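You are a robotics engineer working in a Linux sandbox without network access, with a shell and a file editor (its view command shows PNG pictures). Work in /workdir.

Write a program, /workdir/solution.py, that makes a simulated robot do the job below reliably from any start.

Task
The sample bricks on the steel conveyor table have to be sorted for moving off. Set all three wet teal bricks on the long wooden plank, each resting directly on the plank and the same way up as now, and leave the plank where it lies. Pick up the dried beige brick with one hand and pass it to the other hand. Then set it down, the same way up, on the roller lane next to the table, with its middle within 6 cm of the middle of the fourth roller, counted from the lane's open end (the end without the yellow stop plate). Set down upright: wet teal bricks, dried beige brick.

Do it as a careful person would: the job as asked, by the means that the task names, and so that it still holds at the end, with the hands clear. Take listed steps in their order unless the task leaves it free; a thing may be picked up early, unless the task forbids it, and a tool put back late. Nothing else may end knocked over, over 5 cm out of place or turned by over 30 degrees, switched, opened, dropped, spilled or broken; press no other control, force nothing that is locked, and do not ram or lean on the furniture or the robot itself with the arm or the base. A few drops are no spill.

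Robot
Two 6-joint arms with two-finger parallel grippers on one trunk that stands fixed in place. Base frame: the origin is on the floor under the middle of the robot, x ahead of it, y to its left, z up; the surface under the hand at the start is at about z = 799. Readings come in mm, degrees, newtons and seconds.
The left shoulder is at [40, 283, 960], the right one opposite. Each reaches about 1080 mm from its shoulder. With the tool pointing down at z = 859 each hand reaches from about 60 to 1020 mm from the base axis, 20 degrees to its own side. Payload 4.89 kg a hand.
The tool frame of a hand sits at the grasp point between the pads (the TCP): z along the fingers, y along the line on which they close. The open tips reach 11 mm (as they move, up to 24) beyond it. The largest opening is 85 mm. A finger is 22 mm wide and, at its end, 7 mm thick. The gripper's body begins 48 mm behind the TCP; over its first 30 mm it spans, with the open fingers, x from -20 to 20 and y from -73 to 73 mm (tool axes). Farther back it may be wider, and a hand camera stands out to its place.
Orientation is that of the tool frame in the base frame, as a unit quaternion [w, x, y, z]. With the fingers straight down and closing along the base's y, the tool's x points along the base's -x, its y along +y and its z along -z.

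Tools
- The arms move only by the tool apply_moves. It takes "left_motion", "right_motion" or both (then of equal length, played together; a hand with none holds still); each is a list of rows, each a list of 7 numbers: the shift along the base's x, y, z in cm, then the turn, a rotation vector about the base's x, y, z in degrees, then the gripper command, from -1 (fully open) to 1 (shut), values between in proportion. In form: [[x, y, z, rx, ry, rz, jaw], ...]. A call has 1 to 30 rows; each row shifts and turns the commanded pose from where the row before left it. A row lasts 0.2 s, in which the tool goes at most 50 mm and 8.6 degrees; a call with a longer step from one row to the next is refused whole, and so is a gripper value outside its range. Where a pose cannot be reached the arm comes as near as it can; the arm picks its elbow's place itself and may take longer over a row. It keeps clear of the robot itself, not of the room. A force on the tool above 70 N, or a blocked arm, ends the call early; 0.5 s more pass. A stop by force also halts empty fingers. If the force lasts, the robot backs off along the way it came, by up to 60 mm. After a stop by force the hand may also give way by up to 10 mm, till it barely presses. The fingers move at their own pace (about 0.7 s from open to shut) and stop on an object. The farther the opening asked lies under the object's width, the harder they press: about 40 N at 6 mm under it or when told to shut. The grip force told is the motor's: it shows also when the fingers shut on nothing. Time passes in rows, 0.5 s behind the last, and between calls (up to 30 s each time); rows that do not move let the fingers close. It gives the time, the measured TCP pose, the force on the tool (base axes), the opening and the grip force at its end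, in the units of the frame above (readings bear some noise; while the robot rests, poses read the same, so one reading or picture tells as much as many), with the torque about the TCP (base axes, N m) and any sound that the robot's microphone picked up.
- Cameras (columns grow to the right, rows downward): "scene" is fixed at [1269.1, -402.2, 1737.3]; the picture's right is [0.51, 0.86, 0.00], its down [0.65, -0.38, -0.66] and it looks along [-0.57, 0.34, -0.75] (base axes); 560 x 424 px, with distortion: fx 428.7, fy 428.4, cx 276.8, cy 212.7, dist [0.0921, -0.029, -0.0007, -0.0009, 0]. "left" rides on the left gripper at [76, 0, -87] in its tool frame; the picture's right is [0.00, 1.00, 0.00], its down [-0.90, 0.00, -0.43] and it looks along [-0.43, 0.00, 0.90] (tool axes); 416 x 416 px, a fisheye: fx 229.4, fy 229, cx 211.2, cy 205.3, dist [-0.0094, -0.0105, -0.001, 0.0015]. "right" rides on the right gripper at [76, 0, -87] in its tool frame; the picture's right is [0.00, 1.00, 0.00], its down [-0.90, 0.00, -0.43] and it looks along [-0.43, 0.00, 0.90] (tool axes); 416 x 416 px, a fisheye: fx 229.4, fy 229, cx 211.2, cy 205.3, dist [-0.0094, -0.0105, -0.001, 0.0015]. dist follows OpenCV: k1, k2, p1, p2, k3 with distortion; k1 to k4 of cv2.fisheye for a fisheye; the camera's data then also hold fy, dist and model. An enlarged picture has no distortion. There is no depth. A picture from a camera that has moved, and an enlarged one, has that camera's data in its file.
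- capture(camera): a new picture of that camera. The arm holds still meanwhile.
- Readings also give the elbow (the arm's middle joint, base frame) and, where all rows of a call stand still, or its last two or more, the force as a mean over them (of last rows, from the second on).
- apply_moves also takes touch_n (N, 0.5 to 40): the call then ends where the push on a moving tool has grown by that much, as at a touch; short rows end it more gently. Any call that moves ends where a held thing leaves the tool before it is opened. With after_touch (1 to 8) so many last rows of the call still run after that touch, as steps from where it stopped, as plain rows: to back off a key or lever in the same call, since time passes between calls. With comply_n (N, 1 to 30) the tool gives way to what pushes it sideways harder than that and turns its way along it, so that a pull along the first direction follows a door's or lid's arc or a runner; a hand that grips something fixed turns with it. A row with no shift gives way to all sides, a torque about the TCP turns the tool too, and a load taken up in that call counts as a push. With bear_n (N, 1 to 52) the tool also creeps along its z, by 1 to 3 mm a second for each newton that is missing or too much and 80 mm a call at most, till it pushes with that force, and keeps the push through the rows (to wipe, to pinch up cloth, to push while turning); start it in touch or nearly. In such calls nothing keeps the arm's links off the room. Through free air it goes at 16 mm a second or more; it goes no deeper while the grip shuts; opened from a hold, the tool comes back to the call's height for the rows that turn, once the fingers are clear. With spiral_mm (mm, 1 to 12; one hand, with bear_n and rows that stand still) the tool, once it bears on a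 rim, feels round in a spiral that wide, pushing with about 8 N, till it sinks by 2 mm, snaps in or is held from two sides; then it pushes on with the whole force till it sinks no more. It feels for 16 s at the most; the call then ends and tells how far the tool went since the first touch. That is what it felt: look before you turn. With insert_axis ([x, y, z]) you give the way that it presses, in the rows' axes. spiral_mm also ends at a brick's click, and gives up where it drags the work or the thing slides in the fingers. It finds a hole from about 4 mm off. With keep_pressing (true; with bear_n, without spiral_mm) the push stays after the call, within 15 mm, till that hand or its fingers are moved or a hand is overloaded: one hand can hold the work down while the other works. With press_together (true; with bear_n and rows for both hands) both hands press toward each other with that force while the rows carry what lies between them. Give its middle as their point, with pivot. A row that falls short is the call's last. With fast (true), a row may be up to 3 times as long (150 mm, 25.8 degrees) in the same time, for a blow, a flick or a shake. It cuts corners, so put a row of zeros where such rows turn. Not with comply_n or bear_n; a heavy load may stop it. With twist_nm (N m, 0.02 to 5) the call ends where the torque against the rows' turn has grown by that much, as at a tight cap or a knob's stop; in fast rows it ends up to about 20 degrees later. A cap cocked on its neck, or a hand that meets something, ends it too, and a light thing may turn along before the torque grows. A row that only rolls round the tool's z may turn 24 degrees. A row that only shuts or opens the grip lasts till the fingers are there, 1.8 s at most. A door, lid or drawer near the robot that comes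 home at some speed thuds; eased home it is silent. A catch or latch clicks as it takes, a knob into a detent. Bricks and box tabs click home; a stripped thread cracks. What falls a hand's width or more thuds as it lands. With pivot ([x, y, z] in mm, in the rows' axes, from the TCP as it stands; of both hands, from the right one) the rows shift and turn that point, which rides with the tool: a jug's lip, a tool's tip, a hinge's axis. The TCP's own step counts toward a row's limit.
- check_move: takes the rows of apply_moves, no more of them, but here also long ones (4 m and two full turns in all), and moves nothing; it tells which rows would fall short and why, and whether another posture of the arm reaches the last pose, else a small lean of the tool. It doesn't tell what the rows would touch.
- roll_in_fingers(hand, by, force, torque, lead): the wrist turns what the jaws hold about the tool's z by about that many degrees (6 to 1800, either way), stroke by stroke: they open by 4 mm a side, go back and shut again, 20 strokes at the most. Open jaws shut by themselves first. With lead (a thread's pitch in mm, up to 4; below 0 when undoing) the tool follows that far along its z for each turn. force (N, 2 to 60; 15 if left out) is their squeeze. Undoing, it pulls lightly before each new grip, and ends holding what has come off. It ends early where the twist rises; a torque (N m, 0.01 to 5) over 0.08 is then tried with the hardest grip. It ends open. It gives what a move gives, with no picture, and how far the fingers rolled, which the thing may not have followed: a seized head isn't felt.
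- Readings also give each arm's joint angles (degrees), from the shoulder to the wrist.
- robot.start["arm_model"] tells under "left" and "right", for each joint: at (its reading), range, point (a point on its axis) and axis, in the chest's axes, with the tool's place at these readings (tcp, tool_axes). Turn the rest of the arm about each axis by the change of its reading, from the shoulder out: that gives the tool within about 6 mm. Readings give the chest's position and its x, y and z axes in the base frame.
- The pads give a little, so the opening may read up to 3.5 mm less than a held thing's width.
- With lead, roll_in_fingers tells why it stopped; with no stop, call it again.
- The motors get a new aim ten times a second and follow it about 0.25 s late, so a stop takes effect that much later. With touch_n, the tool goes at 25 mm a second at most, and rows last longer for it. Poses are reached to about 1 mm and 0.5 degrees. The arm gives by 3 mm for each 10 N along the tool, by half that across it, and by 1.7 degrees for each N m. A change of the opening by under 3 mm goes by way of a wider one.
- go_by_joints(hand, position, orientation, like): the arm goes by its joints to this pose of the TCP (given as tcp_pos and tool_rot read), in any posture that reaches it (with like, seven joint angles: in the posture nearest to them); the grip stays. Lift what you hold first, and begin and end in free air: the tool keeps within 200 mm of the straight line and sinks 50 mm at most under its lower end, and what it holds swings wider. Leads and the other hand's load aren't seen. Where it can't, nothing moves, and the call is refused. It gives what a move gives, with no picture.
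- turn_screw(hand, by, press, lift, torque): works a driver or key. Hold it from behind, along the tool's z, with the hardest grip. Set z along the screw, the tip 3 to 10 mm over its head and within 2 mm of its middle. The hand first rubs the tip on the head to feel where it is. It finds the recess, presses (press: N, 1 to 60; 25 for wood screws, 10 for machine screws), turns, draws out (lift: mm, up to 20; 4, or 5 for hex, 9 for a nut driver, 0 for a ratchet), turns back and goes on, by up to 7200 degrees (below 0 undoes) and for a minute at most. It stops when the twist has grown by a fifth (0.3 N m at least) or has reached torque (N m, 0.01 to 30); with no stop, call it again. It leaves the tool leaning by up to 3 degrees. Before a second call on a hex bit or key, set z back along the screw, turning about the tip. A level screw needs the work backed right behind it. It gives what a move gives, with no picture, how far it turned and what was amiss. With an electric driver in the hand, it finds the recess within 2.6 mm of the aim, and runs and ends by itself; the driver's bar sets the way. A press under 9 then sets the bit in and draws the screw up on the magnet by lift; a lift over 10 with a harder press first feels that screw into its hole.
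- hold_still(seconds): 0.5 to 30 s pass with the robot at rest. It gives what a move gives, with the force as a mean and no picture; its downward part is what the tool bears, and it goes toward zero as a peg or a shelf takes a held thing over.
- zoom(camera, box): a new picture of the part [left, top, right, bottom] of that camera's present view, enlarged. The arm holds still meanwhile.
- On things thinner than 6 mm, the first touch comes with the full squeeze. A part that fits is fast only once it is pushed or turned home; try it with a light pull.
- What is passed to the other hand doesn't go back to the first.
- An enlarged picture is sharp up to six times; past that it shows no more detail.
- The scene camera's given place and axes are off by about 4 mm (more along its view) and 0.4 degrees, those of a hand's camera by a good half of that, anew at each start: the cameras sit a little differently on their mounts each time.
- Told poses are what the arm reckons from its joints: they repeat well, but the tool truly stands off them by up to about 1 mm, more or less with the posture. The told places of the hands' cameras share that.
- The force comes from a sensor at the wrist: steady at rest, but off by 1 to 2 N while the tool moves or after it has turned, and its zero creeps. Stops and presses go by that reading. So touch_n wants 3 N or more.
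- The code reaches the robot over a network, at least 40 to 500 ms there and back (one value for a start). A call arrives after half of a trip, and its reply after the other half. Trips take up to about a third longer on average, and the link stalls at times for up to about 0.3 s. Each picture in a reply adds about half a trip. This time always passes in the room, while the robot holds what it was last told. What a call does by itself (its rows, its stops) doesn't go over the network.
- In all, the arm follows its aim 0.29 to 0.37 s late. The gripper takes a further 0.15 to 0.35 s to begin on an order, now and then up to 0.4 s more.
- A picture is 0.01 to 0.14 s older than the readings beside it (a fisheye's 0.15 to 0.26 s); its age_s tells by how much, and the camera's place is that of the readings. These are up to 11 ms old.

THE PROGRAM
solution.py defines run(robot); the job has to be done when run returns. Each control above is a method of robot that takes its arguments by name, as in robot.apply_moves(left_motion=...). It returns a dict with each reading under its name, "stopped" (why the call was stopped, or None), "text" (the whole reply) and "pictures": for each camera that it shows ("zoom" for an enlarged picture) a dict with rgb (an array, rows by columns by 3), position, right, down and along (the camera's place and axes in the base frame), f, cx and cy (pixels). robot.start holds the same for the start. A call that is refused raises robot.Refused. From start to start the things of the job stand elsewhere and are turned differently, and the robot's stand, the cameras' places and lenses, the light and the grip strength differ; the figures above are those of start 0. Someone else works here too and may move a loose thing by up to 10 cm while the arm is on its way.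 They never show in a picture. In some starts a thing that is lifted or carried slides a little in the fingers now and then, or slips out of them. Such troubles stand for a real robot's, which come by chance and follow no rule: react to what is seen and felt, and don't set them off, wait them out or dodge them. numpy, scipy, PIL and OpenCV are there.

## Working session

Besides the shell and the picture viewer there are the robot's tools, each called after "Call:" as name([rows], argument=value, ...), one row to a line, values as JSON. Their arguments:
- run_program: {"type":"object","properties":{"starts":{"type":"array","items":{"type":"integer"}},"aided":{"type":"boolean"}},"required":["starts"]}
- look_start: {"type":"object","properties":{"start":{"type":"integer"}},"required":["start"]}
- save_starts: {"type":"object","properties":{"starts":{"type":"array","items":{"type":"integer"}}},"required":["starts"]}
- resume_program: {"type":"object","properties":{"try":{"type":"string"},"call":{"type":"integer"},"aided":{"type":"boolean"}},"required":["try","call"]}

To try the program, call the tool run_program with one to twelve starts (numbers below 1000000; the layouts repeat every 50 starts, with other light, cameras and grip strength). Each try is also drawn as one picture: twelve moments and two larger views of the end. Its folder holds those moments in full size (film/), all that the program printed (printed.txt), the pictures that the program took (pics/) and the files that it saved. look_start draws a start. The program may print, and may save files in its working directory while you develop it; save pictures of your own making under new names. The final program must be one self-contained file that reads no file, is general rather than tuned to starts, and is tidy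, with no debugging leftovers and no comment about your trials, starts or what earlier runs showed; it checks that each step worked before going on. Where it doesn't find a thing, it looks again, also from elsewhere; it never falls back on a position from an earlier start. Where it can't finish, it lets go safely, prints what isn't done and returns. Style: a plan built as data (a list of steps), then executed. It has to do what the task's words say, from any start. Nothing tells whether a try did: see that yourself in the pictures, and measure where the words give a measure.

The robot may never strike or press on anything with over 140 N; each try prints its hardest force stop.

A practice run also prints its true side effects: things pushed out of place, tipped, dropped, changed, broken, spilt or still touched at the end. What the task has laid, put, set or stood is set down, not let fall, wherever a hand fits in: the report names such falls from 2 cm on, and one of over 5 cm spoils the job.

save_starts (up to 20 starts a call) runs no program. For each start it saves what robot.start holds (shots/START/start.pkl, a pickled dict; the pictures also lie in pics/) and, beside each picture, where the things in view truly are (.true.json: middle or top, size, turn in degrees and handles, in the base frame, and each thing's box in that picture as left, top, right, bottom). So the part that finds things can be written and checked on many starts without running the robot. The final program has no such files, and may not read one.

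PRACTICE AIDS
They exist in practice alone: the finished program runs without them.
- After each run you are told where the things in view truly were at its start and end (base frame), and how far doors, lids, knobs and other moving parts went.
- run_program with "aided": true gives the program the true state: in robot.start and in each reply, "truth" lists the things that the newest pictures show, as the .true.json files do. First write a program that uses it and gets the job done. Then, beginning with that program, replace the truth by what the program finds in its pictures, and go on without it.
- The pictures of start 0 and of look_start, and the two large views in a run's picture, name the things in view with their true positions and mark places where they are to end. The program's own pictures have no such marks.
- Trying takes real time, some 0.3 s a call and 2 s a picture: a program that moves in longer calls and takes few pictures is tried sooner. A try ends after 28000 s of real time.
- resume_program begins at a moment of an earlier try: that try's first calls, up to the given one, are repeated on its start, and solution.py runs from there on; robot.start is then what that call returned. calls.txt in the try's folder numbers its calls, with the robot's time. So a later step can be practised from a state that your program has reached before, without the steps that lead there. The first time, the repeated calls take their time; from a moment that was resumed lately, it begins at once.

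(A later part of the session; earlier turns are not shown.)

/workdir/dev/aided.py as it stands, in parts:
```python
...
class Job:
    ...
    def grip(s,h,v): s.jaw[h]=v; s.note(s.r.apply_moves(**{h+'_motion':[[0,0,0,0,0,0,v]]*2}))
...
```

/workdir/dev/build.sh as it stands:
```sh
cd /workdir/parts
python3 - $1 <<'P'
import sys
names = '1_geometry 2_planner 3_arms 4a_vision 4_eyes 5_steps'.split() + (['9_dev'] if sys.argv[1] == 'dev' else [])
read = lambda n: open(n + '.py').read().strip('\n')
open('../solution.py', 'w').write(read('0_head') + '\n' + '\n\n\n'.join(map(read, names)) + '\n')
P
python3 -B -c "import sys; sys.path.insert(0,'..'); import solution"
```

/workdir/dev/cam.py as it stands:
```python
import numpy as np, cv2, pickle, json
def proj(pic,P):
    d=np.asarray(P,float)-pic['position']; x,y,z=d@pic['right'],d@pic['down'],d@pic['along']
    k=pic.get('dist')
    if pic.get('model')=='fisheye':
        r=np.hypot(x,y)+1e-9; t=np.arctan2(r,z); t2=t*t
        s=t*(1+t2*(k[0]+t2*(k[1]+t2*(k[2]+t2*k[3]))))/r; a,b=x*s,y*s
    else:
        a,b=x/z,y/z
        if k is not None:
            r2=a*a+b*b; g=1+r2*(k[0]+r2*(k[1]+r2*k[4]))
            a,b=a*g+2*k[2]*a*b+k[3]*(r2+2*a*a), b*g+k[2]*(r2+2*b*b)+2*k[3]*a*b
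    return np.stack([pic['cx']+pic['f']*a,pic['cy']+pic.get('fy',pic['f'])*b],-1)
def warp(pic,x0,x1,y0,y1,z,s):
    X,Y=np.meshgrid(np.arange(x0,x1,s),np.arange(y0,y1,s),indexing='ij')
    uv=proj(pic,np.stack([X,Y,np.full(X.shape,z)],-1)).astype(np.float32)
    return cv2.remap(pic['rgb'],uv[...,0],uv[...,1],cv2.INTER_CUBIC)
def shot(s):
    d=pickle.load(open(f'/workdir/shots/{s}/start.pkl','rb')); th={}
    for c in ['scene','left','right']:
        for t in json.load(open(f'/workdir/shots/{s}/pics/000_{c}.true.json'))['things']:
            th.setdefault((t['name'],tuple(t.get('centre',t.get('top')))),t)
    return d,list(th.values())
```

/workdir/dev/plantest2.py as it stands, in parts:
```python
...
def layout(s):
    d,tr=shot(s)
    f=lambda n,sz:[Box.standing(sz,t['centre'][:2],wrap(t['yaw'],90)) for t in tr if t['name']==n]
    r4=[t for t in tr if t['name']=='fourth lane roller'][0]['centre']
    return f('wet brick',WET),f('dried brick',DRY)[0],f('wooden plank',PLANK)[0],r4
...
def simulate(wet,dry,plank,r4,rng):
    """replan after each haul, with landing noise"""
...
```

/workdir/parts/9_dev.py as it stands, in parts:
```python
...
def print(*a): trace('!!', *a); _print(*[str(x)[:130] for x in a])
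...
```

Call:
resume_program(try="024_start50", call=209, aided=true)

```text
start 50: the program ran to its end; ended at 561 s after 74 calls; force stops 0; side effects: none; picture: runs/026_start50/film.png
truly, at the start (base frame, mm): wet brick middle [581.0, 338.0, 860.0], turned -167.0 degrees; wooden plank middle [889.0, 250.0, 811.0], turned 0.0 degrees; wet brick middle [630.0, -90.0, 860.0], turned -177.0 degrees; wet brick middle [537.0, 87.0, 860.0], turned -27.0 degrees; dried brick middle [528.0, 605.0, 856.0], turned 77.0 degrees; roller lane top [520.0, -380.0, 800.0], turned -90.0 degrees; third lane roller middle [513.0, -380.0, 780.0], turned to 0.0 degrees (shut 0.0, open 360.0); second lane roller middle [469.0, -380.0, 780.0], turned to 0.0 degrees (shut 0.0, open 360.0); fourth lane roller middle [557.0, -380.0, 780.0], turned to 0.0 degrees (shut 0.0, open 360.0); first lane roller middle [425.0, -380.0, 780.0], turned to 0.0 degrees (shut 0.0, open 360.0); fifth lane roller middle [601.0, -380.0, 780.0], turned to 0.0 degrees (shut 0.0, open 360.0); sixth lane roller middle [645.0, -380.0, 780.0], turned to 0.0 degrees (shut 0.0, open 360.0); seventh lane roller middle [689.0, -380.0, 780.0], turned to 0.0 degrees (shut 0.0, open 360.0)
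truly, at the end (base frame, mm): wet brick middle [859.0, 311.0, 882.0], turned -180.0 degrees; wooden plank middle [890.0, 250.0, 811.0], turned 0.0 degrees; wet brick middle [831.0, -32.0, 882.0], turned 180.0 degrees; wet brick middle [852.0, 143.0, 882.0], turned 0.0 degrees; dried brick middle [559.0, -369.0, 856.0], turned 0.0 degrees; first lane roller middle [425.0, -380.0, 780.0], turned to -0.0 degrees (shut 0.0, open 360.0); second lane roller middle [469.0, -380.0, 780.0], turned to -0.0 degrees (shut 0.0, open 360.0); third lane roller middle [513.0, -380.0, 780.0], turned to -0.0 degrees (shut 0.0, open 360.0)
truly, parts that move: third lane roller turns from 0 (shut) to 360 (open) degrees: 0 at the start, 0 to 0 on the way, -0 at the end; second lane roller turns from 0 (shut) to 360 (open) degrees: 0 at the start, 0 to 0 on the way, -0 at the end; fourth lane roller turns from 0 (shut) to 360 (open) degrees: 0 at the start, 0 to 0 on the way, -0 at the end; first lane roller turns from 0 (shut) to 360 (open) degrees: 0 at the start, 0 to 0 on the way, -0 at the end; fifth lane roller turns from 0 (shut) to 360 (open) degrees: 0 at the start, 0 to 0 on the way, -0 at the end; sixth lane roller turns from 0 (shut) to 360 (open) degrees: 0 at the start, 0 to 0 on the way, -0 at the end; seventh lane roller turns from 0 (shut) to 360 (open) degrees: 0 at the start, 0 to 0 on the way, -0 at the end; start button slides from 0 (shut) to 5 (open) mm: -0 at the start, -0 to -0 on the way, -0 at the end
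```

```bash
cd /workdir; for r in $(ls -d runs/02[56]*); do echo == $r; grep -v relax $r/trace.txt | awk '/close_on l .* -90\] F/{f=1} f' | grep -v survey | sed 's/  */ /g' | cut -c1-150; done; cat dev/plantest2.py | head -30
```

```text
== runs/025_start1
244 close_on l [509 681 892 -8 0 -90] F [ 3 -6 -7] w 58.5 g 0 | [498 601 856] y173 t0 in [ 0 36 -81] 
247 close_on l [500 626 892 -7 0 -90] F [ 0 0 -1] w 58.5 g 0 | [498 601 856] y173 t0 in [ 1 36 -25] 
249 close_on l [500 626 892 -7 0 -90] F [-1 -1 -1] w 41.5 g 20 | [498 601 856] y173 t0 in [ 1 36 -25] 
253 carry l [501 626 915 -7 0 -90] F [ -1 0 -31] w 41.5 g 20 | [498 602 879] y172 t1 in [ 0 36 -25] 
 grip left [ 25.5 0.4 -91. ] err [-0.6 -0.3 -0.5] yaw 0.1 roll 1.2/1
255 carry l [482 626 915 -7 0 -90] F [ 0 1 -32] w 41.5 g 20 | [480 602 879] y172 t1 in [ 1 36 -24] 
 grip left [ 25.2 0.5 -91. ] err [-0.9 -0.1 -0.2] yaw 0.1 roll 1.2/1
260 carry l [ 481 458 938 -3 0 -102] F [ 0 -1 -32] w 42.5 g 20 | [479 426 907] y176 t10 in [ 0 37 -24] 
 grip left [ 26.5 0.3 -92.2] err [-0.2 -1.7 0. ] yaw 0.3 roll -9.9/10
266 carry l [ 480 283 938 0 0 -103] F [ 0 0 -32] w 43.5 g 20 | [480 252 907] y180 t8 in [ 1 37 -23] 
 grip left [ 27.3 0.4 -94.1] err [-0.8 -1.4 -0.7] yaw -0.4 roll -8.4/8
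 grip left [ 26.8 0.3 -94.7] err [-0.8 -0.5 -1.1] yaw -0.3 roll -7.8/8
274 close_on r [478 176 956 -1 0 78] F [-2 -2 -1] w 58.5 g 0 | [480 252 907] y180 t8 in [ 1 -33 -84] 
278 close_on r [479 230 946 0 0 79] F [0 0 0] w 58.0 g 0 | [480 252 907] y180 t8 in [ 1 -34 -29] 
280 close_on r [479 230 946 0 0 79] F [ 2 -1 4] w 43.2 g 20 | [480 252 906] y180 t9 in [ 1 -35 -29] 
287 leave_to l [ 480 283 927 0 0 -102] F [ 0 -2 0] w 57.5 g 0 | [480 251 898] y179 t14 in [ 0 35 -25] 
289 leave_to l [ 479 337 914 0 0 -102] F [ 0 -2 0] w 57.5 g 0 | [480 251 898] y179 t14 in [ 1 34 -81] 
291 leave_to l [ 479 409 929 0 0 -102] F [ 0 -2 -1] w 57.5 g 0 | [479 251 898] y179 t14 in [ -1 64 -148] 
295 leave_to l [ 520 450 1250 0 0 0] F [-1 5 1] w 57.5 g 0 | [480 251 898] y179 t14 in [ -39 -197 -354] 
 grip right [-26.6 0.3 90. ] err [-0.8 -1.4 1.4] yaw 0.6 roll -12.6/14
300 carry r [480 -1 939 0 0 66] F [ 0 0 -24] w 41.5 g 17 | [481 10 895] y180 t25 in [ 1 -36 -28] 
 grip right [-26.4 0.5 90.4] err [-0.8 -1.9 0.7] yaw -0.3 roll -24.9/25
304 carry r [478 -92 967 0 0 65] F [ 0 0 -30] w 41.5 g 17 | [479 -82 923] y180 t26 in [ 1 -35 -28] 
 grip right [-26.2 0.6 89.8] err [-1. -1.7 1.5] yaw -0.2 roll -24.9/26
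311 carry r [ 612 -336 958 0 0 76] F [ 0 0 -30] w 41.5 g 17 | [ 614 -318 917] y180 t15 in [ 2 -36 -28] 
 grip right [-26.9 0.9 90.3] err [-1.2 -2.1 -0. ] yaw -0.6 roll -14.6/15
316 carry r [ 613 -349 905 1 0 90] F [ 0 -1 -30] w 42.8 g 19 | [ 614 -322 868] y-180 t3 in [ 1 -37 -27] 
 grip right [-27.2 0.8 92.6] err [-1.1 -2.3 -0.1] yaw 0.2 roll -2.9/3
325 release r [ 613 -351 892 1 0 90] F [0 0 0] w 58.0 g 0 | [ 614 -322 856] y-180 t0 in [ 1 -36 -29] 
327 release r [ 613 -391 888 1 0 90] F [0 0 0] w 58.0 g 0 | [ 614 -322 856] y-180 t0 in [ 2 -32 -69] 
329 release r [ 614 -404 912 1 0 90] F [0 0 0] w 58.0 g 0 | [ 614 -322 856] y-180 t0 in [ 1 -56 -82] 
== runs/026_start50
453 close_on l [504 680 892 12 0 -90] F [ 0 0 -1] w 58.4 g 0 | [521 601 856] y13 t0 in [ 0 36 -81] 
457 close_on l [516 626 892 13 0 -90] F [-1 0 0] w 58.4 g 0 | [521 601 856] y13 t0 in [ -1 36 -25] 
459 close_on l [516 626 892 13 0 -90] F [0 1 0] w 41.6 g 21 | [521 601 856] y13 t0 in [ -1 36 -25] 
462 carry l [516 627 914 13 0 -90] F [ -1 0 -31] w 41.6 g 20 | [520 602 878] y13 t1 in [ -2 36 -26] 
 grip left [ 26.4 0.4 -90.9] err [ 1.6 0.1 -0.5] yaw 0.0 roll 1.3/1
466 carry l [515 626 916 13 0 -90] F [ 0 0 -30] w 41.6 g 20 | [519 601 880] y13 t1 in [ -2 36 -25] 
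 grip left [ 25.9 0. -91.1] err [ 0.8 0.7 -0.1] yaw 0.3 roll 0.9/1
471 carry l [ 517 457 937 7 0 -101] F [ 0 0 -30] w 41.6 g 21 | [520 426 907] y7 t11 in [ -1 35 -25] 
 grip left [ 21.5 2.4 -90.7] err [ 0.6 3.6 -1.2] yaw -2.6 roll -10.7/11
477 carry l [ 520 279 939 2 0 -102] F [ 1 0 -31] w 42.0 g 21 | [519 247 909] y2 t11 in [ -2 36 -25] 
 grip left [ 30.8 -0.1 -90.2] err [ 2.1 -5.7 1.2] yaw 0.2 roll -12.1/11
 grip left [ 30. 0.4 -90.4] err [ 0.8 -4.9 0.9] yaw -0.2 roll -11.9/11
487 close_on r [524 170 962 2 0 78] F [ 0 -3 -2] w 58.0 g 0 | [520 247 909] y2 t11 in [ -1 -36 -87] 
491 close_on r [521 224 950 2 0 78] F [-1 0 1] w 58.0 g 0 | [520 247 909] y2 t11 in [ -1 -36 -31] 
493 close_on r [522 224 949 2 0 78] F [1 3 0] w 42.0 g 20 | [519 247 909] y2 t11 in [ -2 -35 -31] 
500 leave_to l [ 520 279 931 2 0 -103] F [0 0 0] w 58.8 g 0 | [519 246 903] y2 t14 in [ -2 34 -26] 
503 leave_to l [ 518 332 917 2 0 -103] F [ 1 -1 0] w 58.8 g 0 | [519 246 903] y2 t14 in [ -2 33 -81] 
505 leave_to l [ 515 406 932 2 0 -103] F [0 0 0] w 58.8 g 0 | [519 247 903] y2 t14 in [ -2 63 -149] 
509 leave_to l [ 520 450 1250 0 0 0] F [1 0 2] w 58.8 g 0 | [519 246 903] y2 t14 in [ -2 -204 -348] 
 grip right [-26.9 -1. 89.3] err [ 1.6 -1.9 0.4] yaw 0.7 roll -12.3/14
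516 carry r [521 -52 939 -1 0 65] F [ 0 1 -25] w 41.6 g 21 | [520 -39 894] y-1 t25 in [ -1 -36 -30] 
 grip right [-26. -0.1 89.1] err [ 1.3 -3.1 2.1] yaw 0.1 roll -23.9/25
520 carry r [ 520 -141 966 0 0 65] F [ 0 2 -30] w 41.6 g 21 | [ 518 -129 921] y0 t26 in [ -2 -36 -30] 
 grip right [-27.9 0.7 87.9] err [ 2. -1.5 1.6] yaw -0.9 roll -22.9/25
527 carry r [ 560 -388 956 1 0 76] F [ -2 1 -30] w 41.6 g 21 | [ 559 -367 915] y1 t15 in [ -1 -35 -30] 
 grip right [-28.7 0.3 89.4] err [ 1. -1.3 -0. ] yaw -0.4 roll -13.8/15
532 carry r [ 560 -399 904 0 0 90] F [ -1 1 -31] w 43.5 g 22 | [ 558 -370 867] y0 t5 in [ -2 -37 -29] 
 grip right [-31. 0. 93.9] err [ 1.5 -0. -0.3] yaw 0.2 roll -3.7/5
544 release r [ 561 -400 892 0 0 90] F [0 1 0] w 57.5 g 0 | [ 559 -369 856] y0 t0 in [ -1 -36 -31] 
546 release r [ 560 -442 890 0 0 90] F [-1 0 0] w 57.5 g 0 | [ 559 -369 856] y0 t0 in [ -1 -35 -73] 
548 release r [ 561 -452 912 0 0 90] F [-1 0 0] w 57.5 g 0 | [ 559 -369 856] y0 t0 in [ -1 -56 -82] 
import sys,time; sys.path.insert(0,'/workdir/dev')
exec(open('/workdir/parts/1_geometry.py').read()+open('/workdir/parts/2_planner.py').read())
from cam import shot
np.set_printoptions(precision=0,suppress=True,linewidth=200)
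def layout(s):
    d,tr=shot(s)
    f=lambda n,sz:[Box.standing(sz,t['centre'][:2],wrap(t['yaw'],90)) for t in tr if t['name']==n]
    r4=[t for t in tr if t['name']=='fourth lane roller'][0]['centre']
    return f('wet brick',WET),f('dried brick',DRY)[0],f('wooden plank',PLANK)[0],r4
def setup(wet,dry,plank,r4):
    C=np.vstack([t.corners[:,:2] for t in wet+[dry,plank]]); area=np.array([C.min(0)-3,C.max(0)]); area[0,0]=min(area[0,0],r4[0]-152)
    return [dry,Box.standing(np.array([540,360,30.]),(r4[0]+110,r4[1]),0)],area
def simulate(wet,dry,plank,r4,rng):
    """replan after each haul, with landing noise"""
    blocks,area=setup(wet,dry,plank,r4); wet=list(wet); loaded=[]; out=[]
    while wet:
        P=plan_hauls(wet,loaded,plank,blocks,area)
        if not P: break
        h=P[0]; out.append(h); wet=[w._replace(x=w.x+rng.normal(0,1),y=w.y+rng.normal(0,1),yaw=w.yaw+rng.normal(0,.3)) for w in wet if np.linalg.norm(w.xy-h.brick.xy)>1]
        loaded.append(h.end._replace(y=h.end.y+rng.normal(0,3)))
    return out
if __name__=='__main__':
  rng=np.random.default_rng(0)
  for s in range(30):
    t0=time.time(); L=layout(s); P=simulate(*L,rng)
    print(s,len(P),[f"c{p.cost:.0f} {p.brick.yaw:.0f}>{p.place:.0f} n{len(p.route)} o{p.overhang} l{p.lean}" for p in P],'%.1fs'%(time.time()-t0),flush=True)
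```

```bash
cd /workdir; cat > dev/ranks.py <<'P'
import sys; sys.path.insert(0,'dev')
import plantest2 as T
from plantest2 import *
rng=np.random.default_rng(0)
for s in range(30):
    L=layout(s); P=simulate(*L,rng)
    print(s,L[2].xy,len(P),[f"{p.brick.y:.0f}>{p.end.y:.0f} a{p.grip.along-127:.0f} l{p.lean} s{p.grip.lean}" for p in P],flush=True)
P
time python3 dev/ranks.py
```

```text
0 [889. 250.] 3 ['338>309 a85 l12 s0', '86>144 a85 l12 s0', '-91>-32 a72 l26 s0']
1 [795. 300.] 3 ['350>350 a85 l0 s0', '187>217 a85 l0 s0', '-10>2 a85 l12 s0']
2 [830. 425.] 3 ['424>424 a85 l0 s0', '255>286 a85 l0 s0', '-43>124 a85 l0 s0']
3 [903. 379.] 3 ['475>434 a85 l12 s0', '215>299 a85 l12 s0', '-64>78 a85 l22 s0']
4 [830. 438.] 3 ['579>579 a85 l0 s0', '-40>137 a85 l0 s0', '308>308 a85 l0 s0']
5 [955. 300.] 3 ['358>408 a85 l22 s0', '122>229 a85 l22 s0', '-71>61 a60 l28 s0']
6 [820. 493.] 3 ['571>623 a85 l0 s0', '267>314 a85 l0 s0', '107>192 a85 l0 s0']
7 [880. 353.] 3 ['131>191 a85 l12 s0', '382>341 a85 l0 s0', '-68>55 a85 l22 s0']
8 [817. 242.] 3 ['74>-7 a85 l12 s0', '474>543 a85 l0 s0', '288>295 a85 l0 s0']
9 [988. 300.] 3 ['218>241 a72 l26 s0', '92>112 a52 l28 s0', '-8>364 a72 l26 s0']
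10 [785. 314.] 3 ['445>529 a85 l0 s0', '6>12 a85 l12 s0', '182>220 a85 l0 s0']
11 [937. 374.] 3 ['384>424 a85 l12 s0', '171>212 a85 l22 s0', '1>78 a72 l26 s0']
12 [830. 397.] 3 ['416>364 a85 l0 s0', '239>236 a85 l0 s0', '12>98 a85 l12 s0']
13 [880. 261.] 3 ['312>292 a85 l12 s0', '24>3 a72 l26 s0', '133>134 a85 l12 s0']
14 [795. 380.] 3 ['364>379 a85 l0 s0', '562>517 a85 l0 s0', '142>241 a85 l0 s0']
15 [880. 268.] 3 ['281>275 a85 l12 s0', '109>140 a85 l12 s0', '-60>-33 a72 l26 s0']
16 [836. 336.] 3 ['359>378 a85 l0 s0', '77>172 a85 l0 s0', '-99>35 a85 l22 s0']
17 [780. 217.] 3 ['287>316 a85 l0 s0', '33>147 a85 l0 s0', '-94>-58 a85 l12 s0']
18 [830. 480.] 3 ['588>590 a85 l0 s0', '373>342 a85 l0 s0', '199>200 a85 l0 s0']
19 [830. 347.] 3 ['464>508 a85 l0 s0', '215>174 a85 l0 s0', '34>46 a85 l12 s0']
20 [823. 307.] 3 ['-9>103 a85 l0 s0', '460>435 a85 l0 s0', '306>299 a85 l0 s0']
21 [830. 358.] 3 ['228>228 a85 l0 s0', '372>361 a85 l0 s0', '11>59 a85 l12 s0']
22 [800. 387.] 3 ['295>283 a85 l0 s0', '517>610 a85 l0 s0', '6>145 a85 l0 s0']
23 [965. 350.] 3 ['55>86 a60 l28 s0', '523>535 a85 l22 s0', '279>270 a85 l22 s0']
24 [830. 226.] 3 ['323>390 a85 l0 s0', '-59>-64 a85 l22 s0', '81>67 a85 l12 s0']
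25 [780. 181.] 3 ['69>64 a85 l0 s0', '-72>-71 a85 l12 s0', '370>281 a85 l0 s0']
26 [920. 250.] 3 ['492>548 a85 l12 s0', '153>163 a85 l22 s0', '-38>26 a72 l26 s0']
27 [830. 204.] 3 ['254>254 a85 l0 s0', '-133>-97 a72 l26 s0', '48>28 a85 l12 s0']
28 [780. 170.] 3 ['218>231 a85 l0 s0', '-83>-66 a85 l12 s0', '97>101 a85 l0 s0']
29 [794. 342.] 3 ['474>398 a85 l0 s0', '174>192 a85 l0 s0', '-44>65 a85 l0 s0']
real	2m24.284s
user	2m20.303s
sys	0m3.129s
```

```bash
cd /workdir; cat > dev/ranks.py <<'P'
import sys; sys.path.insert(0,'dev')
src = open('/workdir/dev/plantest2.py').read().replace("open('/workdir/parts/2_planner.py').read()", "open('/workdir/parts/2_planner.py').read().replace('25 * rank ** 2', '%s[rank]')" % sys.argv[1]).split("if __name__")[0]
exec(src)
rng=np.random.default_rng(0)
for s in (0,5,9,11,13,15,23,26,27):
    L=layout(s); t0=time.time(); P=simulate(*L,rng)
    print(s,L[2].xy,len(P),[f"{p.brick.y:.0f}>{p.end.y:.0f} a{p.grip.along-127:.0f} l{p.lean} n{len(p.route)} c{p.cost:.0f}" for p in P],'%.0fs'%(time.time()-t0),flush=True)
P
python3 dev/ranks.py '(0,25,100,600,1500,2500)' > dev/o1.txt & python3 dev/ranks.py '(0,25,100,1200,3000,4500)' > dev/o2.txt; wait; cat dev/o1.txt; echo; cat dev/o2.txt
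```

```text
0 [889. 250.] 3 ['87>165 a85 l12 n4 c573', '338>309 a85 l12 n3 c436', '-91>-30 a72 l26 n6 c1235'] 7s
5 [955. 300.] 3 ['358>408 a85 l22 n3 c573', '121>216 a85 l22 n7 c699', '-70>61 a60 l28 n9 c2697'] 7s
9 [988. 300.] 3 ['218>266 a72 l26 n6 c1213', '92>135 a60 l28 n6 c2544', '-10>386 a72 l26 n12 c2155'] 5s
11 [937. 374.] 3 ['384>424 a85 l12 n3 c427', '169>173 a85 l22 n3 c560', '-1>303 a85 l22 n5 c1165'] 8s
13 [880. 261.] 3 ['131>143 a85 l12 n7 c801', '24>21 a85 l22 n3 c582', '314>277 a85 l12 n5 c420'] 4s
15 [880. 268.] 3 ['109>145 a85 l12 n6 c474', '280>284 a85 l12 n3 c383', '-58>-34 a72 l26 n6 c1126'] 5s
23 [965. 350.] 3 ['524>535 a85 l22 n3 c394', '280>271 a85 l22 n3 c430', '55>140 a72 l26 n9 c1311'] 6s
26 [920. 250.] 3 ['492>548 a85 l12 n6 c566', '153>255 a85 l12 n5 c762', '-37>101 a85 l22 n6 c921'] 5s
27 [830. 204.] 3 ['254>254 a85 l0 n3 c483', '-134>-95 a72 l26 n10 c1649', '48>24 a85 l12 n7 c512'] 4s

0 [889. 250.] 3 ['87>165 a85 l12 n4 c573', '338>309 a85 l12 n3 c436', '-91>40 a85 l22 n9 c1330'] 9s
5 [955. 300.] 3 ['358>408 a85 l22 n3 c573', '121>216 a85 l22 n7 c699', '-70>61 a60 l28 n9 c4197'] 6s
9 [988. 300.] 3 ['218>266 a72 l26 n6 c1813', '92>135 a60 l28 n6 c4044', '-10>386 a72 l26 n12 c2755'] 4s
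11 [937. 374.] 3 ['384>424 a85 l12 n3 c427', '169>173 a85 l22 n3 c560', '-1>303 a85 l22 n5 c1165'] 7s
13 [880. 261.] 3 ['131>143 a85 l12 n7 c801', '24>21 a85 l22 n3 c582', '314>277 a85 l12 n5 c420'] 4s
15 [880. 268.] 3 ['109>145 a85 l12 n6 c474', '280>284 a85 l12 n3 c383', '-58>13 a85 l22 n11 c1135'] 4s
23 [965. 350.] 3 ['524>535 a85 l22 n3 c394', '280>271 a85 l22 n3 c430', '55>402 a85 l22 n10 c1378'] 6s
26 [920. 250.] 3 ['492>548 a85 l12 n6 c566', '153>255 a85 l12 n5 c762', '-37>101 a85 l22 n6 c921'] 5s
27 [830. 204.] 3 ['47>130 a85 l0 n11 c1301', '253>253 a85 l0 n3 c527', '-132>-65 a85 l22 n13 c1260'] 4s
```

```bash
cd /workdir; sh dev/build.sh dev; grep -n "^FORCE_HOOK" solution.py
```

```text
1270:FORCE_HOOK = False
```

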